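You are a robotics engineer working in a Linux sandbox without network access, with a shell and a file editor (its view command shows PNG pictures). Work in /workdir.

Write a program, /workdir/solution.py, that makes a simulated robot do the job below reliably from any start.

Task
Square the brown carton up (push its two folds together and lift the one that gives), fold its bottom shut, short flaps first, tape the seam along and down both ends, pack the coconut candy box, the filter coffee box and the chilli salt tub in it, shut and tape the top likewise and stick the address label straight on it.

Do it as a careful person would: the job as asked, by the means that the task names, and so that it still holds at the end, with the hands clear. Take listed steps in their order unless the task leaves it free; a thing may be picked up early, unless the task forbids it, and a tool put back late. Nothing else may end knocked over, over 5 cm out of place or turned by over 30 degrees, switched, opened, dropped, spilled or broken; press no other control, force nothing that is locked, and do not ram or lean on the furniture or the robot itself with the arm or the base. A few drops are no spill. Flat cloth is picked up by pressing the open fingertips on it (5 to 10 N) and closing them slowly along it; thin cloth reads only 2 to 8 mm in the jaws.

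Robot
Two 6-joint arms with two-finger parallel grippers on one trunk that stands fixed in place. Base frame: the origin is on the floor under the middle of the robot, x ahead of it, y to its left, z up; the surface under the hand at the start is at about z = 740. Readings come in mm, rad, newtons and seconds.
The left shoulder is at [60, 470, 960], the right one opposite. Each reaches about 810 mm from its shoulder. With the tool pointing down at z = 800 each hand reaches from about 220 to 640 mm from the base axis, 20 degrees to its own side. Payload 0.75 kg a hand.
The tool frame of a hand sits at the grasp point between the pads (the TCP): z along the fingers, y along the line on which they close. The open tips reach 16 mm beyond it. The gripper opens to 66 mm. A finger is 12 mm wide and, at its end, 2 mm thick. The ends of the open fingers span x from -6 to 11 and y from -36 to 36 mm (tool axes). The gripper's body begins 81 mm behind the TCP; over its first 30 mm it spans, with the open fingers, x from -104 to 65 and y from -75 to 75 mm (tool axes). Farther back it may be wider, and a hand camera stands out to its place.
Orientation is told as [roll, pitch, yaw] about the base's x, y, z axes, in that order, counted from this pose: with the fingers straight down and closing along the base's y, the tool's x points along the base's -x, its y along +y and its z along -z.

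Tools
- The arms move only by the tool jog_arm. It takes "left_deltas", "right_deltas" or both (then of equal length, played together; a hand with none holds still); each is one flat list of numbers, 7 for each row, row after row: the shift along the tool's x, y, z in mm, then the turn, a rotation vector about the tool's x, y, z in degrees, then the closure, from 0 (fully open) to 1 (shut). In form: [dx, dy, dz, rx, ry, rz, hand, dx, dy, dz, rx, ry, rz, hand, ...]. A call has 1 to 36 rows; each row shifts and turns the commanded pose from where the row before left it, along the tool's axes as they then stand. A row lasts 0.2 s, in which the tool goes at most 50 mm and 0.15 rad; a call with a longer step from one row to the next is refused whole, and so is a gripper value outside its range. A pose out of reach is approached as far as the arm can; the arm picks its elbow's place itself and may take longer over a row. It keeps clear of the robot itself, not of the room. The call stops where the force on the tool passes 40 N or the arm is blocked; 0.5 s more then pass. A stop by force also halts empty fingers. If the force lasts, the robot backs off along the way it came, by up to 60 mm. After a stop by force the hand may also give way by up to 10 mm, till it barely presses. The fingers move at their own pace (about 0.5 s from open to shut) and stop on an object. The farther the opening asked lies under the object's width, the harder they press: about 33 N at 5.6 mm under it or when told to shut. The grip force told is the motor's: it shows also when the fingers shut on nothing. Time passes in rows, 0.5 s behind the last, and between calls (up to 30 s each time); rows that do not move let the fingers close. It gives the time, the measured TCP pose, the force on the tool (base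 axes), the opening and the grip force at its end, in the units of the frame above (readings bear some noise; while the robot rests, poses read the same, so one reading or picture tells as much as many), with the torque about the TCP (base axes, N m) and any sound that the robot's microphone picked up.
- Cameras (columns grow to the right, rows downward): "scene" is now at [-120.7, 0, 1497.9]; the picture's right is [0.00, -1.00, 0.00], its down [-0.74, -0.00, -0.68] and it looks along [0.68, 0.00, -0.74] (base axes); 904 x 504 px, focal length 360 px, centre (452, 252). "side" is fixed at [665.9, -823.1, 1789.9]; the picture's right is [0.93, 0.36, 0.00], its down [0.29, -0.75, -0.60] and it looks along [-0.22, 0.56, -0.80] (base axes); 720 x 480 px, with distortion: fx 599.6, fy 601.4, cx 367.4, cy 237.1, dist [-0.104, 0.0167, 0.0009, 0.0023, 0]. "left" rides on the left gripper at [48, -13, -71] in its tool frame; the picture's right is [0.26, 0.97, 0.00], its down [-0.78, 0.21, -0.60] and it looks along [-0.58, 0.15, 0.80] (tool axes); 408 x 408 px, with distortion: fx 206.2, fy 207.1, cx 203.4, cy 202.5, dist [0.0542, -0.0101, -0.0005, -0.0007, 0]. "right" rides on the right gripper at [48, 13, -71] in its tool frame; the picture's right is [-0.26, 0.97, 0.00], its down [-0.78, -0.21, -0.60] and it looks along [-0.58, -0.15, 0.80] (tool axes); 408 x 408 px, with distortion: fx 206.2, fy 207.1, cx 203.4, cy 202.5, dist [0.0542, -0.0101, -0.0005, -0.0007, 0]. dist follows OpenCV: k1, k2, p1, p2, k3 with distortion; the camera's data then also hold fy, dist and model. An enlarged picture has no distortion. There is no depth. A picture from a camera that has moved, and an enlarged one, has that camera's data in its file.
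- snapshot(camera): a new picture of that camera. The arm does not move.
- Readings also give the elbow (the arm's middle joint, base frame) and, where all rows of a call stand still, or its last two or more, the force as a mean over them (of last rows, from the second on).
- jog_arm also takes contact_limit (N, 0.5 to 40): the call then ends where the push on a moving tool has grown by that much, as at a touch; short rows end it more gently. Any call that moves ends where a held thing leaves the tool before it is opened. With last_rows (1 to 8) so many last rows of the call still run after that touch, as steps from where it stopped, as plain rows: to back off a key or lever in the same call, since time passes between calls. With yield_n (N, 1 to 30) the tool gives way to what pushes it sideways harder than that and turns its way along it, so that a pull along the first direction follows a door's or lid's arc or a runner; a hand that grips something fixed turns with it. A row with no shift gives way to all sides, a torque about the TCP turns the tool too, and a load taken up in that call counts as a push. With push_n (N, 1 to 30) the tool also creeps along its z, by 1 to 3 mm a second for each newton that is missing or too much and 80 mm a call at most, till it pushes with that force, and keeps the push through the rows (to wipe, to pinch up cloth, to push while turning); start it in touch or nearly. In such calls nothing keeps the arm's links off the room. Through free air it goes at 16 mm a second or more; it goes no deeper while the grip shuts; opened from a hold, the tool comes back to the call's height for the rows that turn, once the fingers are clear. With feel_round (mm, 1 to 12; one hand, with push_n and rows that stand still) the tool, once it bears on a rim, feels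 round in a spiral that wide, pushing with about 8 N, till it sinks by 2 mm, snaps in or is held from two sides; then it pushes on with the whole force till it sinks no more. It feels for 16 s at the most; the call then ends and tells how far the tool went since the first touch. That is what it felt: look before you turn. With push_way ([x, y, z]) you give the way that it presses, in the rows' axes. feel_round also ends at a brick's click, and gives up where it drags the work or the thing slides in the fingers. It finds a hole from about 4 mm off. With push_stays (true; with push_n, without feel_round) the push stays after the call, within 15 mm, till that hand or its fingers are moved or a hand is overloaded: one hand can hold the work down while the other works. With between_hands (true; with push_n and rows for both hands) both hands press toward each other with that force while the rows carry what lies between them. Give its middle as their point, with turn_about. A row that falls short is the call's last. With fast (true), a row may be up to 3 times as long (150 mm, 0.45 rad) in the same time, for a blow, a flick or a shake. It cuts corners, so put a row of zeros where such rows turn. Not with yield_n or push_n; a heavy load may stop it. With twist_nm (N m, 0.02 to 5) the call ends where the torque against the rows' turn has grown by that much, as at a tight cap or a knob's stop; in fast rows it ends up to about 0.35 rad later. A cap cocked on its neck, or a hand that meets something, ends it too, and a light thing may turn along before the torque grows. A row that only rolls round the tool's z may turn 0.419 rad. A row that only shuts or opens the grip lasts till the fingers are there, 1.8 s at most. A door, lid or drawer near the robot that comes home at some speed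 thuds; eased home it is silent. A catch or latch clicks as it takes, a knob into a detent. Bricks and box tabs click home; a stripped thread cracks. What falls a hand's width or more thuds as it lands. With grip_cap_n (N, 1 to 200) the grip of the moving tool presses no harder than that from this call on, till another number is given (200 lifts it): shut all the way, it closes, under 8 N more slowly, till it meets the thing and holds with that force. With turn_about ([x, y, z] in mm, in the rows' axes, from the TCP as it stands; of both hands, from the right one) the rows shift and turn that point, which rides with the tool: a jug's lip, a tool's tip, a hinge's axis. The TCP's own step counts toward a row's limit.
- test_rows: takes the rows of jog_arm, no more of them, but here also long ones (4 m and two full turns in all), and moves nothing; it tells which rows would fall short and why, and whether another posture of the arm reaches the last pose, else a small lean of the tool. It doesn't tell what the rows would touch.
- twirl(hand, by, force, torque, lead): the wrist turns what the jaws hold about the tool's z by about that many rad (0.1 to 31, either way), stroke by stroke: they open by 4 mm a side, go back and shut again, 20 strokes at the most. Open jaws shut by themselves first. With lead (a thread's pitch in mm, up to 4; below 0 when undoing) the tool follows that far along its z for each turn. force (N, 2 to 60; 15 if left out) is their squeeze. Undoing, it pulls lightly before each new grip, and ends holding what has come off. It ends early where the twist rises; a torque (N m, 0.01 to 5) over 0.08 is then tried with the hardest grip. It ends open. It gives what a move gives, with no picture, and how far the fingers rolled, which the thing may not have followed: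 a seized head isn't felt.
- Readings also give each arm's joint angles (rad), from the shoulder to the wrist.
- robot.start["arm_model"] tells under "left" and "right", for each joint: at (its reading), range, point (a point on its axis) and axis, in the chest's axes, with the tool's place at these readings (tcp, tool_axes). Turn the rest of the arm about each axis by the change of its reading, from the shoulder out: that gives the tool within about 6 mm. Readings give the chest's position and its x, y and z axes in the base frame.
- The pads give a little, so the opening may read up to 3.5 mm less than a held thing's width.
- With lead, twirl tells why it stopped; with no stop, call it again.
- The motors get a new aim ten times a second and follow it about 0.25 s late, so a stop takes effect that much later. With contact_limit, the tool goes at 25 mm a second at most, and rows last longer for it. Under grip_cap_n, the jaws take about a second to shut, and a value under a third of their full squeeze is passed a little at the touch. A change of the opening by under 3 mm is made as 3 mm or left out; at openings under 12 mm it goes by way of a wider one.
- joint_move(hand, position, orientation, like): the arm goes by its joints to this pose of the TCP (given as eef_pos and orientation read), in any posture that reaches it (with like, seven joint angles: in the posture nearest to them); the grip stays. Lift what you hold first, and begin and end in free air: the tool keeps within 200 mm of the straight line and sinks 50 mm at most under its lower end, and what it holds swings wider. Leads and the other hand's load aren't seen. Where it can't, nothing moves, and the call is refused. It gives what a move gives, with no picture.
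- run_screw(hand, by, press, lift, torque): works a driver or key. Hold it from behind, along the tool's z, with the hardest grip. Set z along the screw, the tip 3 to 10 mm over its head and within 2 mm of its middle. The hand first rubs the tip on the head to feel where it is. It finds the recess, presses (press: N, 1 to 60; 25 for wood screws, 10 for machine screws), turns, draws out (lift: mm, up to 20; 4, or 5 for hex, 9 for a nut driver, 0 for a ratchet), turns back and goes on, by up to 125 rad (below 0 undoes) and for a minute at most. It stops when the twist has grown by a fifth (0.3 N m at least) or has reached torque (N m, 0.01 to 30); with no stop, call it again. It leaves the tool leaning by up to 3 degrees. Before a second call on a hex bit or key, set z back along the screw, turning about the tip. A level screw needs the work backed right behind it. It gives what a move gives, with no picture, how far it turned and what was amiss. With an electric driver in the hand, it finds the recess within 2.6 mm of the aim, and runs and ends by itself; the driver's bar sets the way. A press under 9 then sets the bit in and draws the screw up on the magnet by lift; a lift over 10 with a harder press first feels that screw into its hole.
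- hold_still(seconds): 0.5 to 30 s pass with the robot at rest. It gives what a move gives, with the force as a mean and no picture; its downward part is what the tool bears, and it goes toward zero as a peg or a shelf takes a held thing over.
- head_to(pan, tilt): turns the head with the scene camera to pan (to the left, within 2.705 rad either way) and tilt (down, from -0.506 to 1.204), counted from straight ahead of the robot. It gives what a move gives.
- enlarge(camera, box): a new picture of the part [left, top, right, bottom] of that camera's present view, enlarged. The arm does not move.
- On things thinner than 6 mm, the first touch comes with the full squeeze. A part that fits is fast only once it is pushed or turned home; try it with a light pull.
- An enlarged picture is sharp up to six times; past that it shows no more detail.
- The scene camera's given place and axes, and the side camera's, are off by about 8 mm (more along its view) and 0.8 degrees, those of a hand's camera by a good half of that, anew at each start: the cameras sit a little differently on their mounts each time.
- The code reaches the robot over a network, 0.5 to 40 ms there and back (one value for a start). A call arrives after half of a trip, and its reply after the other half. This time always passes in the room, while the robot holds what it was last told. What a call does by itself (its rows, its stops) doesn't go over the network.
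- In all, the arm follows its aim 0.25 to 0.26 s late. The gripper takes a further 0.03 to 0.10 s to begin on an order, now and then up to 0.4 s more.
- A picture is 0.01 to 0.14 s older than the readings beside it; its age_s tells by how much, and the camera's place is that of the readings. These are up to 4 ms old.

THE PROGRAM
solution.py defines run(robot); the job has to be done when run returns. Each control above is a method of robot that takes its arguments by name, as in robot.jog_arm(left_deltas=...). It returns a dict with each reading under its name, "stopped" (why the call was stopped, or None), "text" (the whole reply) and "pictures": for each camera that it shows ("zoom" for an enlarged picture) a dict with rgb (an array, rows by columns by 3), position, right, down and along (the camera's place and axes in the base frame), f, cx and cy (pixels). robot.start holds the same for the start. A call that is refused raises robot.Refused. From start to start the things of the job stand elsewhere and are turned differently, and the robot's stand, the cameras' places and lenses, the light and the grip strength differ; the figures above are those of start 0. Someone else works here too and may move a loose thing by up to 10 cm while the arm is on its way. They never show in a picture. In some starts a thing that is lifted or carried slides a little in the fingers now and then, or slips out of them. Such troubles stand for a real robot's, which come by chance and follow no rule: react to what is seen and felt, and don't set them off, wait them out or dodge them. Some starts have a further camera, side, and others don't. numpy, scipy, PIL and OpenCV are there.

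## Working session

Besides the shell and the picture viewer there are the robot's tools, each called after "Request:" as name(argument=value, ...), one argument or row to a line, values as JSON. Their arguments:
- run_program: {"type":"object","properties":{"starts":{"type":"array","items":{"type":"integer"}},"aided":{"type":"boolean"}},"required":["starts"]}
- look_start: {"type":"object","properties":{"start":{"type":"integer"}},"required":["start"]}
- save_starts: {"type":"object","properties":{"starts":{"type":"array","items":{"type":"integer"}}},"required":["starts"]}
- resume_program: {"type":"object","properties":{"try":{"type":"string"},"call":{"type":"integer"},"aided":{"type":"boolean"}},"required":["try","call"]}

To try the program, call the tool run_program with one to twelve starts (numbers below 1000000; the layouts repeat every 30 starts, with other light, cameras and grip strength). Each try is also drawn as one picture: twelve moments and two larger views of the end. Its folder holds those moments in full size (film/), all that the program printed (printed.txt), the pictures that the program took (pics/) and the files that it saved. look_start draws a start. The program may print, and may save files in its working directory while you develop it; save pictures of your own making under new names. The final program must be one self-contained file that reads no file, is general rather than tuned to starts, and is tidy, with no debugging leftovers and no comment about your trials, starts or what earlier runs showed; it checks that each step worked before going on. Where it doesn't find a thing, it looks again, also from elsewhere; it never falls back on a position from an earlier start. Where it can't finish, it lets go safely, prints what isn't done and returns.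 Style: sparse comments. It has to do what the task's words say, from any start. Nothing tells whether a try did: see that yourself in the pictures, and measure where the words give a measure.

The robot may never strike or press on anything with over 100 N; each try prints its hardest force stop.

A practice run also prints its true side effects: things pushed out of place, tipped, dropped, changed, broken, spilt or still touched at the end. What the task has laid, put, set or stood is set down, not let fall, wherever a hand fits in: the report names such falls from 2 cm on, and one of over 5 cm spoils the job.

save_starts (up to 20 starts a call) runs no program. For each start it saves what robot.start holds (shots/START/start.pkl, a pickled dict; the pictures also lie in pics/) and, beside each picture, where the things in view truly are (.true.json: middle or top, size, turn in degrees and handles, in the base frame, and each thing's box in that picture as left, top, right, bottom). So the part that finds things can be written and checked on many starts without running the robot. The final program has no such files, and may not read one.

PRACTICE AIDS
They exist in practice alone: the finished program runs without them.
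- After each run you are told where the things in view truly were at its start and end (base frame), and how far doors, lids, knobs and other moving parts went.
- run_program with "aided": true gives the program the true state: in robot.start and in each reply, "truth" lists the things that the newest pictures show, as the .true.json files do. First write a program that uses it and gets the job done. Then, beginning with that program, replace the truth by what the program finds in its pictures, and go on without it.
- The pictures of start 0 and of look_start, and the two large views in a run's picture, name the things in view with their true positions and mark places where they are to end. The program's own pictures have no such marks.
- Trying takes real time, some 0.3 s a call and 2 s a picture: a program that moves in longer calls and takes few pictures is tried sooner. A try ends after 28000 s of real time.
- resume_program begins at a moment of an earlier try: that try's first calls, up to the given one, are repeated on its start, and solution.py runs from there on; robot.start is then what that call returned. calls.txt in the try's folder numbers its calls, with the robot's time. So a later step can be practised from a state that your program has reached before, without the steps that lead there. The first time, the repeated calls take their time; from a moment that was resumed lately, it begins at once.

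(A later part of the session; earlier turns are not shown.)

```bash
cd /workdir && cat src/e_erect.py src/z_run.py
```

```text
# ---------------------------------------------------------------- squaring the carton up

CRACKED, SQUARE = 10, 80


def see_lying(job, corners, free=(0, 1, 2, 3)):
    guess = [np.r_[job.lying[:3], corner, 0] for corner in corners]
    job.lying = find_lying(job.rig.look(vec(job.lying[0], job.lying[1] - 40, TABLE + 60), 420), guess, list(free))
    print('lying', job.lying.round(1), truth_lying(job))  # DEV
    return Pose(vec(*job.lying[:2], TABLE), Rz(job.lying[2])), job.lying[3]


def at_folds(flat, force, angle, lean, radius=164):
    """The left fingertips at the left fold, the right ones at the right fold when its wall has risen by that angle."""
    anchor, P = flat.at(0, 113, 0), flat.at(0, -110 - radius * cos(angle), 1 + radius * sin(angle))
    return (Way(anchor, flat.R @ frame(vec(0, -sin(24), -cos(24)), -X), 0, flat.R @ vec(0, -force, -6)),
            Way(P, flat.R @ aimed(90, 90 - lean), 0, unit(anchor - P) * force))


def beside_folds(flat, by, z):
    return [Way(w.P + flat.R @ vec(0, by * s, z), w.R, 0) for w, s in zip(at_folds(flat, 0, 0, 28), (1, -1))]


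def roomiest_place(job):
    def worth(P):
        flat = Pose(P, np.eye(3))
        outline = flat.place(cuboid(range(-131, 132, 26), (113, -274), (5,)))
        leaning = flat.place(cuboid(range(-131, 132, 26), (113,), (0,)))
        hands = [*beside_folds(flat, 12, 0), chock(flat, 0, 12), chock(flat, 91), chock(flat, 91, 30, 1),
                 *at_ends(Pose(P + Z * 127, flat.R), 130, 5, -90)]
        swept = np.vstack([outline, *[leaning + (Y + Z) * d for d in (30, 60, 80)], *map(hand_points, hands)])
        room = clearance(swept, obstacles(job))
        return min(room, 20) - abs(P[1] + 130) / 20 - abs(P[0] - job.work[0] - 10) / 10

    xs = np.arange(max(335, job.edge + 80), 425, 10)
    return max((vec(x, y, TABLE) for x in xs for y in range(-220, -59, 5)), key=worth)


def make_room(job):
    """Slide the flat carton, under two fingertips, to where both folds can be got at."""
    rig, goal = job.rig, roomiest_place(job)
    print('goal', goal, [round(clearance(hand_points(w), obstacles(job))) for w in beside_folds(Pose(goal, np.eye(3)), 12, 0)])  # DEV

    def presses(pose, heights=(TABLE + 16,) * 2, force=ZERO):
        dip = np.interp(pose.P[1], (-200, -80), (52, 78))
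        return (Way(pose.at(0, 80, heights[0] - TABLE), pose.R @ aimed(-60, dip), 0, force),
                Way(pose.at(0, -225, heights[1] - TABLE), pose.R @ aimed(45, 88), 0, force))

    for attempt in range(4):
        flat = see_flat(job)
        print('flat', job.lying.round(1), truth_lying(job))  # DEV
        if norm(flat.P - goal) < 12 + 6 * attempt and abs(flat.yaw) < 4 + 2 * attempt:
            return
        stations = [Pose(flat.P + (goal - flat.P) * u, Rz(flat.yaw * (1 - u))) for u in np.linspace(0, 1, 5)]
        drag = unit(goal - flat.P) * 2.5
        rig.enter([raised(presses(flat), 95)] + [presses(station) for station in stations])
        rig.both(raised(presses(flat), 30))
        if norm(see_flat(job).P - flat.P) < 15:
            rig.both(presses(flat), presses(flat, force=-Z * 9), step=12)
            rig.settle(*rig.arms)
            heights = [arm.goal.P[2] for arm in rig.arms]
            print('settled', vec(*heights) - TABLE, lags(job))  # DEV
            rig.both(*[presses(station, heights, drag - Z * 9) for station in stations], step=12, turn=.05, hold=1)
            rig.both(raised(presses(stations[-1]), 10), step=15)
        rig.withdraw()
    raise Failed('the flat carton did not slide')


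def crack(job):
    """Push the two folds together and lift the right one until the walls have parted."""
    rig, left = job.rig, job.left
    flat = see_flat(job)

    def pairs(*stages):
        return [at_folds(flat, *stage) for stage in stages]

    rig.enter([beside_folds(flat, 14, 130), beside_folds(flat, 14, 0), *pairs((0, 12, 4), (0, 66, 15))])
    rig.both(beside_folds(flat, 14, 45))
    if norm(see_flat(job).P - flat.P) > 8:
        raise Failed('the carton has been moved')
    rig.both(beside_folds(flat, 14, 12), step=15)
    if not job.touches:
        touch_table(job)
        rig.both([Way(arm.now.P + Z * 3) for arm in rig.arms])
        flat = see_flat(job)
    rig.both(beside_folds(flat, 12, 2.5), beside_folds(flat, -2, 2), *pairs((10, 0, 28)), step=4)
    print('pushed', lags(job))  # DEV
    rig.both(*pairs((10, 12, 28)), step=10)
    for sweep in range(6):
        rig.both(*pairs(*[(16 + 2 * sweep, 12, lean) for lean in np.linspace(30, 4, 16)[::1 - sweep % 2 * 2]]), turn=.05)
        print('sweep', sweep, lags(job))  # DEV
        if left.now.P[1] < left.goal.P[1] - 18:
            break
        if see_lying(job, (2, 8, 15), range(5))[1] > 8:
            rig.both(*pairs((12, 25, 15), (8, 40, 15), (6, 55, 15), (5, 66, 15)), step=15, hold=8)
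            print('top', lags(job), truth_lying(job))  # DEV
            rig.both(*pairs((5, 55, 15), (4, 40, 15), (3, 28, 15), (0, 24, 15, 185)), step=15)
            job.right.shift(flat.R @ vec(0, -20, 30))
            if see_lying(job, (2, 20, 35, 50))[1] < CRACKED:
                raise Failed('the carton fell flat again')
            return
    rig.both(*pairs((5, 0, 28)), beside_folds(flat, 14, 10), step=10)
    raise Failed('the folds did not give')


def notch(wall, angle, beyond=0, push=0, down=0):
    """The right hand astride the raised fold, pushing it towards the left fold and down.

    The fingers open as the corner does, for their tips would not slide on it.
    """
    fold = wall.at(0, -113 - (160 + beyond) * cos(angle), 6 + (160 + beyond) * sin(angle))
    slope = max(angle, 58)
    upper, lower = wall.R @ Y * 42, wall.R @ vec(0, cos(slope), -sin(slope)) * 22
    R = frame(np.cross(upper - lower, wall.R @ X), wall.R @ -X)
    return Way(fold + (upper + lower) / 2, R, norm(upper - lower), unit(wall.at(0, HALF_LENGTH, 0) - fold) * push - Z * down)


def chock(wall, angle, away=0, up=0, push=0):
    """The left fingertips behind the left fold, leaning out of the way of its wall."""
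    z = np.interp(angle, (62, 91), (1.5, 12))
    return Way(wall.at(0, 117 + away, z + up), wall.R @ aimed(-90, min(70, 147 - angle)) @ Rz(180), 40,
               wall.R @ vec(0, 1, .6 * (angle < 65)) * -push)


def square(job):
    """Raise the wall well past upright and keep it there a while, so that it springs back to square."""
    rig, left, right = job.rig, job.left, job.right
    rig.withdraw()
    wall, corner = see_lying(job, (job.lying[3],))
    first = notch(wall, corner, 4)
    near = chock(wall, corner, 12, 14), first.moved(wall.R @ vec(0, -30, 15))
    rise = [(chock(wall, angle, push=push), notch(wall, angle, 0, push, down)) for angle, push, down in (
        (30, 10, 0), (42, 8, 0), (52, 6, 0), (62, 5, 1), (72, 5, 2), (82, 5, 2), (91, 5, 3), (91, 5, 14)) if angle > corner]
    upright = chock(wall, 91, 30, 1), notch(wall, 100, 0, 2, 15)
    over = [notch(wall, angle, 0, 1, down) for angle, down in ((112, 12), (124, 9), (136, 7))]
    back = [notch(wall, *stage).opened(62) for stage in ((122, 6), (110, 11), (95, 20), (85, 35), (75, 70))]
    rig.enter([raised(near, 80)] + rise + [upright])
    if norm(see_lying(job, (corner,))[0].P - wall.P) > 8:
        raise Failed('the carton has been moved')
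    rig.both(near)
    rig.both((chock(wall, corner, 10, 2), first), (chock(wall, corner, push=3), first), step=7)
    rig.both(*rise, step=12)
    print('risen', lags(job), truth_lying(job))  # DEV
    rig.both(upright, step=12)
    print('upright', lags(job), truth_lying(job))  # DEV
    left.go(chock(wall, 91, 45, 40), chock(wall, 91, 110, 110), step=20)
    left.park()
    right.go(over[0], step=12)
    print('past', lags(job))  # DEV
    if see_lying(job, (40, 70, 90, 112))[1] > 100:
        right.go(*over[1:], step=12)
        rig.wait(8)
        print('over', lags(job), truth_lying(job))  # DEV
        right.go(*back[:2], step=15)
    right.go(*back[2:], step=15)
    if see_lying(job, (25, 45, 75, 90, 105))[1] < SQUARE:
        raise Failed('the carton is not square')


def square_up(job):
    if not job.tries or see_lying(job, (2, 20, 45, 70, 95))[1] < CRACKED:
        make_room(job)
        crack(job)
    if job.lying[3] < SQUARE:
        square(job)


# ---------------------------------------------------------------- standing and turning the carton

INVERTED, UPRIGHT = TABLE + LONG_HINGE + FLAP, TABLE + LONG_HINGE + BOARD


def see_box(job, upper, corner=90):
    """Where the standing carton is; job.box holds the guess, `upper` the folds of its upper flaps."""
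    z = job.box.P[2]
    lower = STRAIGHT if z == INVERTED else SHUT

    def shape(x, y, yaw, angle=corner):
        return Pose(vec(x, y, z), Rz(yaw)).place(carton_shape(angle, upper, lower))

    def find(sight):
        count = 3 if corner else 4
        starts = [(*job.box.P[:2] + d, job.box.yaw, 90)[:count] for d in ((0, 0), (40, 0), (-40, 0), (0, 40), (0, -40))]
        x, quality = sight.fit([(shape, ['card'], ['table'])], starts, (8, 8, 4, 4)[:count], doubt=vec(40, 40, 5, 9)[:count])
        print('box', x.round(1), round(quality, 2), round(sight.explained(shape(*x), 'card'), 2), truth_box(job))  # DEV
        if quality < .88 or sight.explained(shape(*x), 'card') < .8:
            raise Failed('the standing carton is not seen')
        return x

    x = search(job.rig, find, job.box.P + Z * 20, 440)
    job.box = Pose(vec(*x[:2], z), Rz(x[2]))
    return job.box


def unmoved(job, upper):
    before = job.box
    box = see_box(job, upper)
    print('unmoved', (box.P - before.P).round(1), round(box.yaw - before.yaw, 1))  # DEV
    if norm(box.P - before.P) > 12 or abs(box.yaw - before.yaw) > 6:
        raise Failed('the carton has been moved')
    job.box = before


def at_ends(pose, reach, dip, roll, gap=58):
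    """Both hands before the end walls; roll turns them about the carton's length."""
    return tuple(Way(pose.at(0, s * reach, 0), pose.R @ Ry(roll) @ aimed(-90 * s, dip), gap) for s in (1, -1))


def squeezing(pair, force):
    towards = unit(pair[1].P - pair[0].P) * force
    return pair[0].pushing(towards), pair[1].pushing(-towards)


def round_corners(pose, reach, side):
    """Both hands before the end walls, with one finger round each far (side 1) or near (side -1) corner."""
    return tuple(Way(pose.at(side * 52, s * (reach - 11), 20), pose.R @ aimed(-s * (90 + 20 * side), 55), OPEN) for s in (1, -1))


def slide(job, upper, goal, yaw=0):
    """Slide the standing carton between both hands; their friction is enough only while it is still bottom up."""
    rig, box = job.rig, job.box
    shift = (goal - box.P) * vec(1, 1, 0)
    side = 0 if box.P[2] == INVERTED else -1 if shift[0] > 0 else 1

    def held(u, reach=112, up=0, lead=ZERO, slack=0):
        R = Rz(box.yaw + (yaw - box.yaw) * u)
        pose = Pose(box.P + shift * u + lead + R @ vec(side * slack, 0, up), R)
        return round_corners(pose, reach, side) if side else at_ends(pose, reach, 5, 0)

    carry = [held(0, slack=14), held(0, up=8), held(.5, up=8), held(1, up=8)]
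    rig.withdraw()
    rig.enter([held(0, 170, 80), held(0, 140, slack=14)] + carry + [held(1, 170, 70)])
    unmoved(job, upper)
    rig.both(held(0, 145, 5, slack=14))
    rig.both(carry[0], *[squeezing(pair, 14) for pair in carry], step=10, turn=.06)
    job.box, lead = Pose(box.P + shift, Rz(yaw)), ZERO
    for _ in range(4):
        miss = box.P + shift - see_box(job, upper).P
        print('slide', side, 'miss', miss.round(), 'lead', lead.round(), lags(job), truth_box(job)[:44])  # DEV
        if norm(miss) < 7 or norm(lead + miss * .7) > 40:
            break
        lead = lead + miss * .7
        rig.both(squeezing(held(1, 112, 8, lead), 14), step=6)
    rig.both(squeezing(held(1, 112, -3, lead), 14), held(1, 112, -3, lead, 8), held(1, 140, -2, lead, 14), step=10)
    rig.both(held(1, 170, 70, lead, 14))
    rig.park()
    return see_box(job, upper)


def centred(job, upper):
    """Where the standing carton is, after sliding it back if it was off the work place."""
    box = see_box(job, upper)
    for leeway in (.6 if job.tries else 1, 1):
        if norm(box.P[:2] - job.work[:2]) > 20 * leeway or abs(box.yaw) > 8 * leeway:
            box = slide(job, upper, job.work)
            print('slid', (box.P - job.work).round()[:2], round(box.yaw), truth_box(job)[:44])  # DEV
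    return box


def stand(job):
    """Squeeze the end walls and roll the carton on to its top flaps."""
    rig = job.rig
    wall, corner = see_lying(job, (job.lying[3],))
    start = wall.at(0, -127 * cos(corner), 127)
    end = vec(job.work[0] + 44, job.work[1], INVERTED)

    def held(u, reach=112, up=0, skew=5):
        return at_ends(Pose(start + (end - start) * u + Z * up, Rz(wall.yaw * (1 - u))), reach, skew, 90 * u - 90)

    carry = [held(0, up=60)] + [held(u, up=90) for u in np.linspace(0, 1, 7)[1:]]
    rig.withdraw()
    rig.enter([held(0, 170, 110, 18), held(0, 140)] + carry + [held(1, 170, 40)])
    if norm(see_lying(job, (corner,))[0].P - wall.P) > 10:
        raise Failed('the carton has been moved')
    rig.both(held(0, 145, 20), held(0, 130))
    rig.both(held(0), squeezing(held(0), 16), step=10, hold=1)
    print('squeeze', lags(job), truth_box(job))  # DEV
    rig.both(*[squeezing(pair, 16) for pair in carry], step=20, turn=.1)
    print('rolled', lags(job), truth_box(job))  # DEV
    rig.both(squeezing(held(1, up=-6), 16), step=10, hold=1)
    print('down', lags(job), truth_box(job))  # DEV
    rig.both(held(1, up=-6), held(1, 125, -6), step=8)
    rig.both(held(1, 190, 60))
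    job.box = Pose(vec(*job.work[:2], INVERTED), np.eye(3))
    see_box(job, STRAIGHT, None)


# ---------------------------------------------------------------- the job

STEPS = [('finding the things', survey, 2), ('squaring the carton up', square_up, 5), ('standing it bottom up', stand, 3),
         ('folding the bottom shut', shut, 4), ('taping the bottom', tape, 8), ('turning the carton upright', turn_over, 3),
         ('packing the goods', pack, 8), ('folding the top shut', shut, 4), ('taping the top', tape, 8),
         ('sticking the label on', stick_label, 4)]


def let_go(job):
    """Put the tape gun down if it is in the hand, and park both arms."""
    for _ in range(3):
        try:
            job.right.check_hold()
            if job.gun and job.right.held:
                clear_gun(job)
                put_gun_back(job)
            job.gun = None
            return job.rig.withdraw()
        except TROUBLES as failure:
            print('While letting go:', failure)
    with suppress(*TROUBLES):
        job.rig.park()


def attempt(job, name, step, tries):
    tries = min(tries, TRIES)  # DEV
    for job.tries in range(tries):
        try:
            step(job)
            return True
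        except TROUBLES as failure:
            print(f'Trouble {name}: {failure}.')
            trouble(job, failure)  # DEV
            let_go(job)
    return False


def run(robot):
    job = Job(Rig(robot))
    begin(job)  # DEV
    for done, step in enumerate(STEPS):
        if done < job.done: continue  # DEV
        if done >= LAST: return  # DEV
        if not attempt(job, *step):
            print('Not done:', ', '.join(name for name, _, _ in STEPS[done:]) + '.')
            return
        job.done = done + 1; mark(job, step[1].__name__)  # DEV
    print('The carton is packed, taped and labelled.')
```

```bash
cd /workdir && cat src/a_geom.py src/b_robot.py
```

```text
"""Erects a carton, tapes its bottom, packs three goods, tapes its top and labels it.

Lengths are in mm, forces in N, angles in degrees except for joints.
"""
import math
import re
from collections import namedtuple
from contextlib import contextmanager, suppress

import cv2
import numpy as np
from scipy.optimize import least_squares
from scipy.spatial.transform import Rotation


class Failed(Exception):
    """A step did not work."""


TROUBLES = Failed, ValueError, ArithmeticError, cv2.error


# ---------------------------------------------------------------- geometry

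X, Y, Z = np.eye(3)
ZERO = np.zeros(3)
DEG = math.pi / 180
DOWN = np.diag([-1., 1., -1.])


def vec(*a):
    return np.array(a, float)


def norm(v):
    return float(np.linalg.norm(v))


def unit(v):
    return v / norm(v)


def sin(a):
    return math.sin(a * DEG)


def cos(a):
    return math.cos(a * DEG)


def heading(v):
    return math.atan2(v[1], v[0]) / DEG


def wrap(a, period=360):
    return (a + period / 2) % period - period / 2


def rot(v):
    return cv2.Rodrigues(np.asarray(v, float).reshape(3, 1))[0]


def rotvec(R):
    return Rotation.from_matrix(R).as_rotvec()


def Rx(a):
    return rot(X * a * DEG)


def Ry(a):
    return rot(Y * a * DEG)


def Rz(a):
    return rot(Z * a * DEG)


def frame(z, x):
    z = unit(z)
    x = unit(x - z * (x @ z))
    return np.column_stack([x, np.cross(z, x), z])


def aimed(azimuth, dip):
    """Tool axes with the fingers pointing that way and closing on a level line."""
    return Rz(azimuth) @ Ry(dip - 90) @ DOWN


def cuboid(xs, ys, zs):
    return np.array([(x, y, z) for x in xs for y in ys for z in zs], float)


def cylinder(x, y, radius, zs):
    return np.array([(x + radius * cos(a), y + radius * sin(a), z) for a in range(0, 360, 15) for z in zs])


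# ---------------------------------------------------------------- arm model

SHOULDER = {'left': vec(60, 470, 960), 'right': vec(60, -470, 960)}
JOINT_SIGN = {'left': vec(-1, 1, 1, -1, 1, -1), 'right': np.ones(6)}
LOW = vec(-3.054, -1.815, .4, -3.054, -1.832, -3.054)
HIGH = vec(3.054, 1.221, 3.106, 3.054, 2.199, 3.054)
STIFFNESS = vec(80, 250, 220, 50, 60, 22)
UPPER, FOREARM, HAND = vec(59.55, 0, 300), 300, 200
PARKED = vec(0, -.35, 1.6)
TIP = vec(3, 0, 16)
OPEN = 66


def chain(side, q):
    """TCP, tool axes, elbow and wrist."""
    R = rot(Z * q[0]) @ rot(Y * q[1])
    elbow = SHOULDER[side] + R @ UPPER
    R = R @ rot(Y * q[2])
    wrist = elbow + R[:, 2] * FOREARM
    R = R @ rot(Z * q[3]) @ rot(Y * q[4]) @ rot(Z * q[5])
    return wrist + R[:, 2] * HAND, R, elbow, wrist


def postures(side, p, R):
    """Joints for both ways of bending the wrist; none if out of reach."""
    w = p - R[:, 2] * HAND - SHOULDER[side]
    upper, crook = norm(UPPER), math.atan2(UPPER[0], UPPER[2])
    c = (w @ w - upper ** 2 - FOREARM ** 2) / (2 * FOREARM * upper)
    if abs(c) > 1:
        return []
    bend = math.acos(c)
    q0, q2 = math.atan2(w[1], w[0]), bend + crook
    q1 = math.atan2(math.hypot(w[0], w[1]), w[2]) - math.atan2(FOREARM * math.sin(bend), upper + FOREARM * c) - crook
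    M = (rot(Z * q0) @ rot(Y * (q1 + q2))).T @ R
    q4 = math.acos(np.clip(M[2, 2], -1, 1))
    return [vec(q0, q1, q2, math.atan2(s * M[1, 2], s * M[0, 2]), s * q4, math.atan2(s * M[2, 1], -s * M[2, 0]))
            for s in (1, -1)]


def nearest_posture(side, p, R, q):
    options = [q + wrap(o - q, 2 * math.pi) for o in postures(side, p, R)]
    return min(options, key=lambda o: np.abs(o - q).sum(), default=None)


def torques(side, q, point, force):
    """Joint torques (N m) of a force that acts at a point of the tool."""
    p, R, elbow, wrist = chain(side, q)
    A = rot(Z * q[0])
    B = A @ rot(Y * (q[1] + q[2]))
    axes = np.array([Z, A[:, 1], A[:, 1], B[:, 2], (B @ rot(Z * q[3]))[:, 1], R[:, 2]])
    pivots = np.array([SHOULDER[side]] * 2 + [elbow] + [wrist] * 3)
    return np.cross(axes, p + R @ point - pivots) @ force / 1000


def lag(side, q, sense):
    """How far gravity and friction keep the soft joints from their aim."""
    wrist, hand = (torques(side, q, -Z * back, -Z) for back in (HAND, HAND / 2))
    upper = .6 * (chain(side, q)[2] - SHOULDER[side]) @ rot(Z * q[0])[:, 0] / 1000 + .5 * wrist[1] + hand[1]
    sag = vec(0, 21.4 * upper, 28.6 * (.3 * wrist[2] + hand[2]), 83.7 * hand[3], 39.3 * hand[4], 0)
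    return (sag - sense * vec(4.7, .8 + 14.3 * abs(upper), 8.3, 3.7, 2.3, 6.1)) / 1000


# ---------------------------------------------------------------- motion

class Way(namedtuple('Way', 'P R gap F', defaults=(None, None, None, ZERO))):
    """A waypoint: place of the working point, tool axes, opening and force to exert."""

    def moved(self, shift):
        return self._replace(P=self.P + shift)

    def backed(self, by):
        return self.moved(-by * self.R[:, 2])

    def pushing(self, force):
        return self._replace(F=force)

    def opened(self, gap):
        return self._replace(gap=gap)

    def after(self, last):
        return Way(*(old if new is None else new for new, old in zip(self, last)))

    def towards(self, end, rows):
        turn = rotvec(self.R.T @ end.R)
        return [Way(self.P + (end.P - self.P) * u, self.R @ rot(turn * u), end.gap, self.F + (end.F - self.F) * u)
                for u in np.arange(1, rows + 1) / rows]


def raised(ways, by):
    return [way.moved(Z * by) for way in ways]


class Arm:
    """One arm, in calibrated coordinates: `zero` is what its joint readings lack, `mount` what its base's place lacks."""

    def __init__(self, rig, side, reply):
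        self.rig, self.side = rig, side
        self.outward = Y if side == 'left' else -Y
        self.zero, self.mount, self.sense = np.zeros(6), ZERO, np.zeros(6)
        self.point, self.load = TIP, (ZERO, ZERO)
        self.goal, self.held = Way(gap=OPEN), None
        self.table_colour = find_table_colour(reply['pictures'][side]['rgb'])
        self.read(reply)
        self.resync()

    def read(self, reply):
        self.motors = np.delete(vec(*reply[self.side + '_joint angles']), 2) * JOINT_SIGN[self.side]
        self.told = (vec(*reply[self.side + '_eef_pos']),
                     Rotation.from_euler('xyz', reply[self.side + '_orientation']).as_matrix() @ DOWN)
        self.gap = reply[self.side + '_grip_width']

    def way_at(self, q):
        p, R = chain(self.side, q)[:2]
        return Way(p + self.mount + R @ self.point, R, self.goal.gap)

    def tcp(self, way):
        return way.P - way.R @ self.point - self.mount, way.R

    @property
    def now(self):
        return self.way_at(self.motors + self.zero)

    def resync(self):
        self.sent, self.plan, self.goal = self.told, self.motors + self.zero, self.now

    def work_with(self, point):
        self.goal = self.goal.moved(self.goal.R @ (point - self.point))
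        self.point = point

    def rows_to(self, start, end, step, turn):
        shift = max(norm(end.P - start.P), norm(end.P - start.P - (end.R - start.R) @ self.point))
        angle, force = norm(rotvec(start.R.T @ end.R)), norm(end.F - start.F)
        return max(1, math.ceil(max(shift / step, angle / turn, force / min(4, .4 * step))))

    def room(self, q, ways):
        """The least room (rad) that the joints keep on the way from q through the waypoints."""
        least, last = 1, self.way_at(q)
        for way in ways:
            way = way.after(last)
            for w in last.towards(way, self.rows_to(last, way, 20, .07)):
                following = nearest_posture(self.side, *self.tcp(w), q)
                if following is None:
                    return -9
                least = min(least, (following - LOW).min(), (HIGH - following).min(), .7 - np.abs(following - q).max())
                q = following
            last = way
        return least

    def best_posture(self, ways):
        options = [(self.room(q, ways), q) for q in postures(self.side, *self.tcp(ways[0]))]
        return max(options, key=lambda o: min(o[0], .3) + .02 * (o[1][4] > 0), default=(-9, None))

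    def joints(self, way, q):
        q = nearest_posture(self.side, *self.tcp(way), q)
        if q is None or (q < LOW - .03).any() or (q > HIGH).any():
            raise Failed(f'the {self.side} arm cannot reach {way.P.round()}')
        return q

    def row(self, way):
        """The next jog row; its aim leads the waypoint by what the soft joints will yield."""
        q = self.joints(way, self.plan)
        self.sense = np.clip(self.sense + (q - self.plan) / .01, -1, 1)
        self.plan, self.goal = q, way
        effort = torques(self.side, q, self.point, way.F) + torques(self.side, q, *self.load)
        p, R = chain(self.side, q - self.zero - lag(self.side, q, self.sense) + effort / STIFFNESS)[:2]
        p0, R0 = self.sent
        shift, turn = R0.T @ (p - p0), rotvec(R0.T @ R)
        shift, turn = shift / max(1, norm(shift) / 49.5), turn / max(1, norm(turn) / .148)
        self.sent = p0 + R0 @ shift, R0 @ rot(turn)
        return [float(v) for v in (*shift, *turn / DEG, 1 - way.gap / OPEN)]

    def look(self):
        """A picture of the hand's camera, placed by the calibrated joints."""
        picture = self.rig.call('enlarge', camera=self.side, box=[0, 0, 408, 408])['pictures']['zoom']
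        sight = Sight(picture, np.zeros(6), self.table_colour)
        (p, R), now = self.told, self.now
        turn = now.R @ R.T
        sight.origin, sight.axes = now.P - now.R @ self.point + turn @ (sight.origin - p), sight.axes @ turn.T
        return sight

    def go(self, *ways, **options):
        self.rig.play({self: ways}, **options)

    def shift(self, by, **options):
        self.go(Way(self.goal.P + by), **options)

    def grip(self, gap, **options):
        self.held = None
        self.go(self.goal.opened(gap), hold=3, **options)

    def mind(self, name):
        """From now on, notice if the fingers close further."""
        self.held = name, self.gap - 8

    def check_hold(self):
        if self.held and self.gap < self.held[1]:
            (name, _), self.held = self.held, None
            raise Failed(f'the {name} has slipped out of the fingers')

    def jump(self, q, splits=2):
        """Go to a posture by the joints, in halves if the whole move is refused."""
        p, R = chain(self.side, q - self.zero)[:2]
        try:
            reply = self.rig.call('joint_move', hand=self.side, position=p.tolist(),
                                  orientation=Rotation.from_matrix(R @ DOWN).as_euler('xyz').tolist(),
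                                  like=np.insert((q - self.zero) * JOINT_SIGN[self.side], 2, 0).tolist())
        except Failed:
            print('refused', self.side, self.plan, q, splits)  # DEV
            if not splits:
                raise
            self.jump((self.plan + q) / 2, splits - 1)
            return self.jump(q, splits - 1)
        if reply['stopped']:
            self.resync()
            raise Failed(f'the {self.side} arm was stopped: {reply["stopped"]}')
        self.sense = np.clip(self.sense + (q - self.plan) / .01, -1, 1)
        self.sent, self.plan, self.goal = (p, R), q, self.way_at(q)

    @property
    def parked(self):
        return np.abs(self.plan[:3] - PARKED).max() < .05

    def withdraw(self):
        """Stop pressing, draw the empty hand back and up, and park it."""
        self.load = ZERO, ZERO
        self.work_with(TIP)
        if self.parked:
            return
        here = self.now
        for back, up in ((30, 110), (60, 50), (80, 0), (0, 40)):
            way = here.backed(back).moved(Z * up)
            if self.room(self.plan, [here, way]) > 0:
                self.go(here, way, step=20)
                break
        else:
            self.rig.call('jog_arm', **{self.side + '_deltas': [0, 0, -20, 0, 0, 0, 1 - here.gap / OPEN] * 4})
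            self.resync()
        self.park()

    def park(self):
        if not self.parked:
            self.jump(np.r_[PARKED, self.plan[3:]])

    def enter(self, ways):
        """Come from the parking place to the first waypoint, in a posture that can follow the others."""
        room, q = self.best_posture(ways)
        if room < 0:
            raise Failed(f'the {self.side} arm has no way through {[w.P.round().tolist() for w in ways]}')
        self.park()
        self.jump(np.r_[PARKED, q[3:]])
        self.jump(q)
        self.go(ways[0])


class Rig:
    """Both arms and the cameras."""

    def __init__(self, robot):
        self.robot = robot
        self.left, self.right = self.arms = [Arm(self, side, robot.start) for side in ('left', 'right')]
        self.camera_error = np.zeros(6)
        self.wide = self.table_colour = None

    def call(self, tool, **arguments):
        try:
            reply = getattr(self.robot, tool)(**arguments)
        except self.robot.Refused as refusal:
            raise Failed(f'{tool} was refused: {refusal}') from None
        if 'left_eef_pos' in reply:
            for arm in self.arms:
                arm.read(reply)
        return reply

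    def wait(self, seconds):
        self.call('hold_still', seconds=seconds)

    def play(self, paths, step=34, turn=.12, hold=0, **options):
        """Move the arms through equally many waypoints each, at most `step` and `turn` a row."""
        arms, rows = list(paths), []
        last, qs = [arm.goal for arm in arms], [arm.plan for arm in arms]
        for ends in zip(*paths.values()):
            ends = [way.after(old) for way, old in zip(ends, last)]
            count = max(arm.rows_to(old, way, step, turn) for arm, old, way in zip(arms, last, ends))
            for ways in zip(*[old.towards(way, count) for old, way in zip(last, ends)]):
                following = [arm.joints(way, q) for arm, way, q in zip(arms, ways, qs)]
                parts = 1 + int(np.abs(np.subtract(following, qs)).max() / .22)
                rows += zip(*[old.towards(way, parts) for old, way in zip(last, ways)])
                last, qs = ways, following
        rows += [rows[-1]] * hold
        for _ in range(4 + len(rows) // 36):
            reply = self.call('jog_arm', **options, **{
                arm.side + '_deltas': [v for ways in rows[:36] for v in arm.row(ways[i])] for i, arm in enumerate(arms)})
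            stop = reply['stopped'] or 'as far as the arm can' in reply['text'] and 'a pose is out of reach'
            lost = stop and 'left the tool' in stop
            if lost and any(arm.held for arm in arms):
                self.wait(1)
            for arm in arms * bool(stop):
                arm.resync()
            for arm in arms:
                arm.check_hold()
            done = lost and re.search(r'row (\d+)', stop)
            if stop and not done:
                break
            rows = rows[min(int(done.group(1)), len(rows) - 1) if stop else 36:]
            if not rows:
                return
        raise Failed(stop)

    def settle(self, *arms):
        """Let the pressing hands go on until they bear on something with just their force."""
        for _ in range(8):
            misses = [unit(arm.goal.F) * ((arm.now.P - arm.goal.P) @ unit(arm.goal.F)) for arm in arms]
            if max(map(norm, misses)) < 1.5:
                break
            self.play({arm: [arm.goal.moved(miss)] for arm, miss in zip(arms, misses)})

    def both(self, *pairs, **options):
        self.play(dict(zip(self.arms, zip(*pairs))), **options)

    def enter(self, pairs):
        for arm, ways in zip(self.arms, zip(*pairs)):
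            arm.enter(ways)

    def park(self):
        for arm in self.arms:
            arm.park()

    def withdraw(self):
        for arm in self.arms:
            arm.withdraw()

    def face(self, pan, tilt):
        self.call('head_to', pan=pan, tilt=tilt)
        self.wide = Sight(self.call('snapshot', camera='scene')['pictures']['scene'], self.camera_error)

    def look(self, P, height):
        """An enlarged scene picture about a place, `height` mm high there."""
        wide = self.wide
        rows, columns = wide.rgb.shape[:2]
        half = vec(columns / rows, 1) * height * wide.scale(P) / 2
        u = wide.project(P)
        box = np.r_[np.maximum(u - half, 0), np.minimum(u + half, (columns, rows))]
        picture = self.call('enlarge', camera='scene', box=[int(v) for v in box])['pictures']['zoom']
        return Sight(picture, self.camera_error, self.table_colour)
```

```bash
cd /workdir && cat src/c_vision.py
```

```text
# ---------------------------------------------------------------- shapes

TABLE, WORK_Y = 740, -220
HALF_LENGTH, HALF_WIDTH, BOARD, FLAP = 110, 80, 3, 80
LONG_HINGE, SHORT_HINGE = 51, 47
STRAIGHT, SHUT = (0, 0, 0, 0), (90, 90, 90, 90)

GUN_HEIGHT = 769
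GRIP, HUB, ROLLER = vec(-85, -17, 0), vec(35, 9, 0), vec(140, -50, 0)
GUN_HANDLE = cuboid((-153, -23), (-28, -6), (-16, 16))
GUN_ROLL = cylinder(*HUB[:2], 54, (-24, 24))
GUN_DISC = cylinder(*HUB[:2], 33, (24,))
GUN_NOSE = np.vstack([cylinder(*ROLLER[:2], 11, (-24, 24)), cuboid((70,), (-30, 20), (-24,))])
GUN_PLATE = np.array([(x, y, -29) for x, y in ((-42, -34), (-42, 26), (70, 26), (150, -47), (142, -58))], float)
GUN_RESTS = (np.eye(3), GUN_HEIGHT), (Rx(180), 766), (Ry(-21) @ Rx(-90), 789), (Ry(48) @ Rx(-90), 827)

LABEL_HEIGHT = 815
LABEL = cuboid((-57, 57), (-38, 38), (0,))

Good = namedtuple('Good', 'name colour length width height axis')
CANDY = Good('coconut candy box', 'green', 110, 50, 34, None)
COFFEE = Good('filter coffee box', 'red', 90, 52, 40, None)
TUB = Good('chilli salt tub', 'card', 54, 54, 46, 'z')
GOODS = CANDY, COFFEE, TUB

HAND_BODY = np.vstack([cuboid((-37, 20), range(-75, 76, 30), (-75, -97)), cuboid((-100, -70), (-22, 22), (-94,)),
                       cuboid((-113, 60), (-22, 22), (-117,)), cuboid((60,), (0,), (-75,)),
                       cuboid((-35, 35), (-35, 35), (-140, -200))])
FINGER_SECTIONS = (0, 6, 2, 16), (-4, 9, 7, 6), (-8, 12, 12, -4), (-17, 20, 22, -27), (-27, 27, 26, -50)


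class Pose(namedtuple('Pose', 'P R')):
    def at(self, x, y, z):
        return self.P + self.R @ vec(x, y, z)

    def place(self, points):
        return self.P + points @ self.R.T

    @property
    def yaw(self):
        return heading(self.R[:, 1]) - 90


TRUNK = Pose(vec(0, 0, 900), np.eye(3)), vec(170, 700, 300)


def on_its_side(good):
    return good._replace(width=good.height, height=good.width, axis=good.axis and 'y')


def good_shape(good):
    x, y, z = (vec(-.5, .5) * size for size in good[2:5])
    if good.axis == 'z':
        return cylinder(0, 0, x[1], z)
    return cylinder(0, 0, x[1], y) @ Rx(90) if good.axis else cuboid(x, y, z)


def carton_shape(corner, upper, lower):
    """The panels of the carton: y along its length, z along the tube; flaps in the order far, left, near, right."""
    across = vec(sin(corner), -cos(corner), 0) * HALF_WIDTH
    corners = [across - Y * HALF_LENGTH, across + Y * HALF_LENGTH, Y * HALF_LENGTH - across, -Y * HALF_LENGTH - across]
    panels = []
    for i, hinge in enumerate((LONG_HINGE, SHORT_HINGE) * 2):
        a, b = corners[i], corners[(i + 1) % 4]
        along = unit(b - a)
        out = vec(along[1], -along[0], 0)
        edge = np.array([a - along * 2, b + along * 2])
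        panels.append(np.vstack([edge + Z * z + out * t for z in (hinge, -hinge) for t in (0, BOARD)]))
        edge = np.array([a + along * 2, b - along * 2])
        for up, fold in ((Z, upper[i]), (-Z, lower[i])):
            way, face = up * cos(fold) - out * sin(fold), out * cos(fold) + up * sin(fold)
            panels.append(np.vstack([edge + up * hinge + way * r + face * t for r in (0, FLAP) for t in (0, BOARD)]))
    return np.array(panels)


def lying_shape(x, y, yaw, corner, tilt=0):
    """The carton on its side, by the middle of the wall that it lies on; tilt lifts it about its left fold."""
    R = Rz(yaw) @ Rx(-tilt)
    fold = vec(x, y, TABLE + BOARD) + Rz(yaw) @ Y * HALF_LENGTH
    centre = fold + R @ vec(0, -HALF_LENGTH - HALF_WIDTH * cos(corner), HALF_WIDTH * sin(corner))
    return Pose(centre, R @ Ry(-90)).place(carton_shape(corner, STRAIGHT, STRAIGHT))


def hand_points(way):
    fingers = [cuboid((back, front), vec(-1, 1) * (way.gap / 2 + thick), (z,)) for back, front, thick, z in FINGER_SECTIONS]
    return Pose(way.P - way.R @ TIP, way.R).place(np.vstack([*fingers, HAND_BODY]))


def clearance(points, blocks):
    """How near the points come to the blocks (pose, half sizes)."""
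    beyond = [np.abs((points - pose.P) @ pose.R) - half for pose, half in blocks]
    return min((np.linalg.norm(np.maximum(d, 0), axis=1) + np.minimum(d.max(1), 0)).min() for d in beyond)


def finger_shape(side, gap, length=1., margin=0.):
    tip = cuboid((-margin, 6 + margin), (-margin, 1 + margin), (16 + margin,))
    root = cuboid((-9 - margin, 14 + margin), (-margin, 9.5 + margin), (-8,))
    return (np.vstack([tip, tip + (root - tip) * length]) + Y * gap / 2) * vec(1, side, 1)


# ---------------------------------------------------------------- vision

def find_table_colour(rgb):
    """The table is the bluest thing in view."""
    logs = np.log(cv2.GaussianBlur(rgb.astype(np.float32), (0, 0), 1.5) + 4).reshape(-1, 3)
    logs = logs[logs[:, 2] > np.percentile(logs[:, 2], 80) - .6]
    blue = logs[:, 2] - logs[:, 0]
    return np.median(logs[blue > np.percentile(blue, 97) - .15], 0)


def covered(masks):
    """Each mask less those that follow it."""
    return [mask * (sum(masks[i + 1:]) == 0) for i, mask in enumerate(masks)]


class Sight:
    """A picture with its camera; colours are judged against the blue of the table."""

    def __init__(self, picture, error, table_colour=None):
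        self.rgb, self.picture = picture['rgb'], picture
        self.focal, self.centre = picture['f'], vec(picture['cx'], picture['cy'])
        self.table_colour, self.classes = table_colour, None
        self.correct(error)

    def correct(self, error):
        axes = np.array([self.picture[k] for k in ('right', 'down', 'along')], float)
        self.origin, self.axes = vec(*self.picture['position']) + error[:3] @ axes, rot(error[3:]) @ axes

    def project(self, P):
        d = (P - self.origin) @ self.axes.T
        return self.centre + self.focal * d[..., :2] / d[..., 2:]

    def scale(self, P):
        return self.focal / ((P - self.origin) @ self.axes[2])

    def ground(self, u, z):
        ray = np.concatenate([(u - self.centre) / self.focal, np.ones_like(u[..., :1])], -1) @ self.axes
        return self.origin + ray * (z - self.origin[2]) / ray[..., 2:]

    def colour(self, *names):
        if self.classes is None:
            logs = np.log(cv2.GaussianBlur(self.rgb.astype(np.float32), (0, 0), .8) + 4)
            r, light, b = np.moveaxis(logs - self.table_colour, -1, 0)
            r, b = r - light, b - light
            red = (r > .55) & (b > np.interp(r, (.55, .72, 1.4), (-.42, -.7, -1.04)))
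            white = (self.rgb.min(2) > 235) | (light > .25) & (b - r < -.28) & (r > .08) & (r < .4) & (b > -.36)
            card = ~red & ((r > .36) & (b < np.where(light > -.5, -.45, -.64)) | (light > .15) & (r > .15) & (b < -.36))
            self.classes = {'table': ~white & (b - r > -.28) & (b > -.25) & (r > -.2), 'green': (r < .02) & (b < -.42),
                            'red': red, 'white': white, 'card': card, 'orange': card & (r > .74) & (b < -.95),
                            'warm': r + b / 2 > .3}
        return np.any([self.classes[name] for name in names], 0)

    def weight(self, own, others):
        """How much each pixel speaks for a part of those own colours; a colour named again counts again."""
        return sum(self.colour(name) * np.float32(sign) for names, sign in ((own, 1), (others, -1)) for name in names)

    def tint(self, points):
        """The median hue about these points, whatever the light's strength."""
        u = self.project(points).astype(np.float32)[None]
        logs = np.log(cv2.remap(self.rgb, u[..., 0], u[..., 1], cv2.INTER_LINEAR)[0] + 4.)
        return np.median(logs[:, ::2] - logs[:, 1:2], 0)

    def blobs(self, mask, z, least):
        """Patches of at least that many mm2 at height z, largest first: (area, points on that plane)."""
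        mask = cv2.morphologyEx(mask.astype(np.uint8), cv2.MORPH_OPEN, np.ones((3, 3)))
        found = []
        for contour in cv2.findContours(mask, cv2.RETR_EXTERNAL, cv2.CHAIN_APPROX_NONE)[0]:
            points = self.ground(contour[:, 0].astype(float), z)
            area = cv2.contourArea(points[:, :2].astype(np.float32))
            if area > least:
                found.append((area, points))
        return sorted(found, key=lambda blob: -blob[0])

    def draw(self, parts, size=None, corner=0, zoom=1):
        """The silhouette of convex parts, in the picture or in a window of it."""
        mask = np.zeros(size or self.rgb.shape[:2], np.uint8)
        for part in parts:
            u = (self.project(part) - corner) * zoom
            cv2.fillConvexPoly(mask, cv2.convexHull((u * 16).astype(np.int32)), 1, cv2.LINE_8, 4)
        return mask.astype(np.float32)

    def share(self, parts, *names):
        """Which part of the silhouette has one of these colours."""
        mask = self.draw(parts)
        return float((mask * self.colour(*names)).sum() / max(mask.sum(), 1))

    def explained(self, parts, name):
        """Which part of the patches of that colour that it overlaps the silhouette covers."""
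        mask = cv2.dilate(self.draw(parts), np.ones((7, 7))) > 0
        patches = cv2.connectedComponents(cv2.erode(self.colour(name).astype(np.uint8), np.ones((5, 5))))[1]
        overlapped = np.isin(patches, patches[mask & (patches > 0)])
        return float(mask[overlapped].sum()) / max(overlapped.sum(), 1)

    def fit(self, layers, starts, steps, rounds=5, doubt=None, covering=False):
        """Find the parameters for which the silhouettes cover most of their own colours and least of others.

        layers: (parameters -> convex parts, own colours, other colours). doubt: how far the parameters may
        lie from the start. Gives the parameters and how well they fit, 1 at best.
        """
        u = self.project(np.vstack([part for shape, _, _ in layers for s in starts for part in shape(*s)]))
        margin = 20 + .15 * np.ptp(u, axis=0).max()
        corner, end = (np.clip(bound, 0, self.rgb.shape[1::-1]) for bound in (u.min(0) - margin, u.max(0) + margin))
        extent = np.maximum(end - corner, 20)
        zoom = 360 / math.sqrt(extent.prod())
        size = tuple(int(n) for n in extent * zoom)
        window = np.c_[np.eye(2), -corner] * zoom
        weights = [cv2.warpAffine(self.weight(*colours), window, size).ravel() for _, *colours in layers]

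        def masks(x):
            drawn = [self.draw(shape(*x), size[::-1], corner, zoom).ravel() for shape, _, _ in layers]
            return covered(drawn) if covering else drawn

        def gain(x, start):
            total = sum(m @ w for m, w in zip(masks(x), weights))
            return total if doubt is None else total - 20 * (((x - start) / doubt) ** 2).sum()

        def climb(x, start, steps, rounds):
            best, moves = gain(x, start), list(np.diag(steps))
            for _ in range(rounds):
                for _ in range(12):
                    origin = x
                    for move in moves + [None]:
                        move = x - origin if move is None else move
                        for sign in (1, -1):
                            while move.any() and (value := gain(x + sign * move, start)) > best:
                                x, best = x + sign * move, value
                    if x is origin:
                        break
                moves = [move / 2 for move in moves]
            return best, x, start

        steps = vec(*steps)
        rough = sorted((climb(vec(*s), vec(*s), steps, 1) for s in starts), key=lambda o: -o[0])
        x = max((climb(x, start, steps / 2, rounds - 1) for _, x, start in rough[:3]), key=lambda o: o[0])[1]
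        right, known, area = np.sum([(m @ w, m @ np.abs(w), m.sum()) for m, w in zip(masks(x), weights)], 0)
        return x, float(right / max(known, .3 * area, 1))

    def fingertips(self, way, reach):
        """Where the two fingertips of a hand at about `way` show: (side, pixel) for those seen clearly."""
        hand = Pose(way.P - way.R @ TIP, way.R)
        bright = cv2.GaussianBlur(self.rgb, (0, 0), 1).max(2).astype(np.float32)
        levels = vec(.5, .62, .74, .86) * min(np.percentile(bright, 70), 170)
        scale = self.scale(way.P)
        n, span = int(36 * scale), int(reach * scale)
        scores, expected = [], []
        for side in (1, -1):
            u = self.project(hand.at(TIP[0], side * way.gap / 2, TIP[2]))
            finger, halo, longer = (self.draw([hand.place(finger_shape(side, way.gap, *size))], (2 * n + 1,) * 2, u - n)
                                    for size in ((1, 0), (.9, 3.5), (1.8, 0)))
            halo *= 1 - longer
            patch = cv2.getRectSubPix(bright, (2 * (n + span) + 1,) * 2, tuple(u))
            darks = [1 / (1 + np.exp((patch - float(level)) / 6)) for level in levels]
            template = finger / finger.sum() - halo / halo.sum()
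            scores.append(np.max([cv2.matchTemplate(dark, template, cv2.TM_CCORR) for dark in darks], 0))
            expected.append(u)
        slack = np.ones((int(8 * scale) | 1,) * 2, np.uint8)
        near = np.zeros_like(scores[0])
        near[cv2.minMaxLoc(sum(cv2.dilate(s, slack) for s in scores))[3][::-1]] = 1
        peaks = [cv2.minMaxLoc(s * cv2.dilate(near, slack)) for s in scores]
        return [(side, u + peak[3] - span) for side, u, peak in zip((1, -1), expected, peaks) if peak[1] > .78]


def middle(points):
    return vec(*cv2.minAreaRect(points[:, :2].astype(np.float32))[0])


def find_lying(sight, guess, free):
    """The carton on its side: x, y, yaw, corner angle, tilt; `free` says which of them are sought."""
    def filled(x):
        full = vec(*guess[0])
        full[free] = x
        full[3] = np.clip(full[3], 0, 137)
        return full

    def shape(*x):
        return lying_shape(*filled(x))

    x, quality = sight.fit([(shape, ['card'], ['table'])], [vec(*g)[free] for g in guess], vec(8, 8, 4, 6, 3)[free],
                           doubt=vec(30, 30, 4, 90, 90)[free])
    print(f'q{quality:.2f} e{sight.explained(shape(*x), "card"):.2f}', end=' ')  # DEV
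    if quality < .9 or sight.explained(shape(*x), 'card') < .8:
        raise Failed('the carton is not seen lying on the table')
    return filled(x)


def find_flat(sight):
    for _, points in sight.blobs(sight.colour('card'), TABLE + 9, 40000):
        x, y = middle(points)
        guess = [(*(vec(x, y, 0) + Rz(yaw) @ Y * HALF_WIDTH)[:2], yaw, 2, 0) for yaw in (-50, -25, 0, 25, 50)]
        return find_lying(sight, guess, [0, 1, 2])[:3]
    raise Failed('the flat carton is not seen')


def fit_good(sight, good, starts, floor, others):
    def pose(x, y, yaw):
        return Pose(vec(x, y, floor + good.height / 2), Rz(yaw))

    layer = lambda *x: [pose(*x).place(good_shape(good))], [good.colour], others
    x, quality = sight.fit([layer], starts, (4, 4, 8 * (good.axis != 'z')))
    return pose(*x), quality


def find_good(sight, good, ignored):
    """The good as it stands or lies, and its pose."""
    hidden = cv2.dilate(sight.draw(ignored), np.ones((11, 11))) > 0
    mask = cv2.morphologyEx((sight.colour(good.colour) & ~hidden).astype(np.uint8), cv2.MORPH_CLOSE, np.ones((5, 5)))
    options = []
    for area, outline in sight.blobs(mask, TABLE + good.height / 2, .4 * good.length * good.width):
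        if area > 3 * good.length * good.width or good.axis and sight.share([outline], 'orange') < .03:
            continue
        patch = sight.draw([outline])
        for form, bonus in ((good, 0), (on_its_side(good), -.1)):
            starts = [(*middle(outline), yaw) for yaw in range(0, 180, 180 if form.axis == 'z' else 30)]
            pose, quality = fit_good(sight, form, starts, TABLE, ['table'])
            drawn = sight.draw([pose.place(good_shape(form))])
            common = (patch * drawn).sum()
            options.append((quality * common / patch.sum() * (common / drawn.sum()) ** .4 + bonus, form, pose))
    quality, form, pose = max(options, key=lambda o: o[0], default=(0, None, None))
    print('good', good.colour, vec(*[o[0] for o in options]).round(2), end=' ')  # DEV
    if quality < .72:
        raise Failed(f'the {good.name} is not seen')
    return form, pose


def find_gun(sight, known=None):
    def pose(x, y, yaw):
        return Pose(vec(x, y, GUN_HEIGHT) - Rz(yaw) @ HUB, Rz(yaw))

    def layer(part, own, others):
        return lambda *x: [pose(*x).place(part)], own, others

    layers = [layer(GUN_HANDLE, ['red'], ['table']), layer(GUN_ROLL, ['card', 'red'], ['table']),
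              layer(GUN_DISC, ['red'], ['card'])]
    guesses = [[(*middle(outline), yaw) for yaw in range(-60, 91, 15)]
               for area, outline in sight.blobs(sight.colour('red'), GUN_HEIGHT + 24, 1500)
               if area < 5000 and sight.share([cylinder(*middle(outline), 52, (GUN_HEIGHT + 24,))], 'card') > .3]
    for starts in guesses + ([[(*known.at(*HUB)[:2], known.yaw)]] if known else []):
        x, quality = sight.fit(layers, starts, (6, 6, 4))
        if quality > .85 and sight.share(layers[0][0](*x), 'red') > .25 and sight.share(layers[1][0](*x), 'card') > .2:
            return pose(*x)
    raise Failed('the tape gun is not seen')


def find_fallen_gun(sight, carton):
    """The gun on its plate, upside down, or on edge with its handle down or up; the shiny plate may show any colour."""
    shown = cv2.dilate(sight.draw(carton), np.ones((9, 9))) == 0
    table = [outline for _, outline in sight.blobs(sight.colour('table'), TABLE, 8000)]
    sight.classes = {name: mask & shown for name, mask in sight.classes.items()}
    sight.classes['red'] &= sight.draw(table and [np.vstack(table)]) > 0

    def fitted(rest, height, outline):
        def pose(x, y, yaw):
            return Pose(vec(x, y, height), Rz(yaw) @ rest)

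        def layer(from_hub, from_plate, own, others):
            def shape(*x):
                gun = pose(*x)
                return [gun.place(part) for part in (from_hub if (sight.origin - gun.P) @ gun.R[:, 2] > 0 else from_plate)]
            return shape, own, others

        layers = [layer([GUN_ROLL, GUN_NOSE], [GUN_ROLL, GUN_NOSE], ['card'], ['table', 'red']),
                  layer([GUN_HANDLE, GUN_DISC], [GUN_HANDLE, GUN_DISC * vec(1, 1, -1)], ['red'] * 4, ['table', 'card']),
                  layer([], [GUN_PLATE], ['card', 'white'], [])]
        starts = [(*middle(sight.ground(sight.project(outline), height + (rest @ spot)[2])) - (Rz(yaw) @ rest @ spot)[:2], yaw)
                  for yaw in range(0, 360, 30) for spot in (GRIP, HUB)]
        x, quality = sight.fit(layers, starts, (10, 10, 8), covering=True)
        masks = covered([sight.draw(shape(*x)) for shape, _, _ in layers])
        roll, red, plate = ((mask * sight.weight(*colours)).sum() for mask, (_, *colours) in zip(masks, layers))
        return (roll + red + plate) * (quality > .8 and red > 4000 * sight.scale(outline[0]) ** 2), pose(*x)

    options = [fitted(*rest, outline) for area, outline in sight.blobs(sight.colour('red'), GUN_HEIGHT, 500)
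               if area < 12000 and middle(outline)[1] < -120 for rest in GUN_RESTS]
    support, gun = max(options, key=lambda o: o[0], default=(0, None))
    print('fallen', vec(*[o[0] for o in options]).round(-3) / 1000)  # DEV
    if support <= 0:
        raise Failed('the tape gun is not seen')
    return gun


def find_label(sight, z, wanted):
    mask = cv2.morphologyEx(sight.colour('white').astype(np.uint8), cv2.MORPH_CLOSE, np.ones((7, 7)))
    for _, outline in sight.blobs(mask, z, 5000):
        centre, size, angle = cv2.minAreaRect(outline[:, :2].astype(np.float32))
        if abs(max(size) - 114) < 14 and abs(min(size) - 76) < 10 and wanted(vec(*centre)):
            return Pose(vec(*centre, z), Rz(wrap(angle + 90 * (size[1] > size[0]), 180)))
    raise Failed('the label is not seen')


def find_table_edge(sight):
    """The x of the table's near edge where the carton is worked on; the blue rim below it shows 20 mm nearer."""
    xs, ys = np.mgrid[150:450:2., -620:350:10.]
    u = sight.project(np.dstack([xs, ys, np.full_like(xs, TABLE)])).astype(np.float32)
    blue = cv2.remap(sight.colour('table').astype(np.uint8), u[..., 0], u[..., 1], cv2.INTER_NEAREST)
    solid = cv2.erode(blue, np.ones((5, 1), np.uint8))
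    seen = solid.any(0)
    if seen.sum() < 20:
        raise Failed('the table is not seen')
    lines = [xs[solid.argmax(0), 0][seen] - slope * (ys[0, seen] - WORK_Y) for slope in np.linspace(-.2, .2, 41)]
    edges = max(lines, key=lambda e: (np.abs(e - np.percentile(e, 25)) < 4).sum())
    return float(np.percentile(edges, 25)) + 16
```

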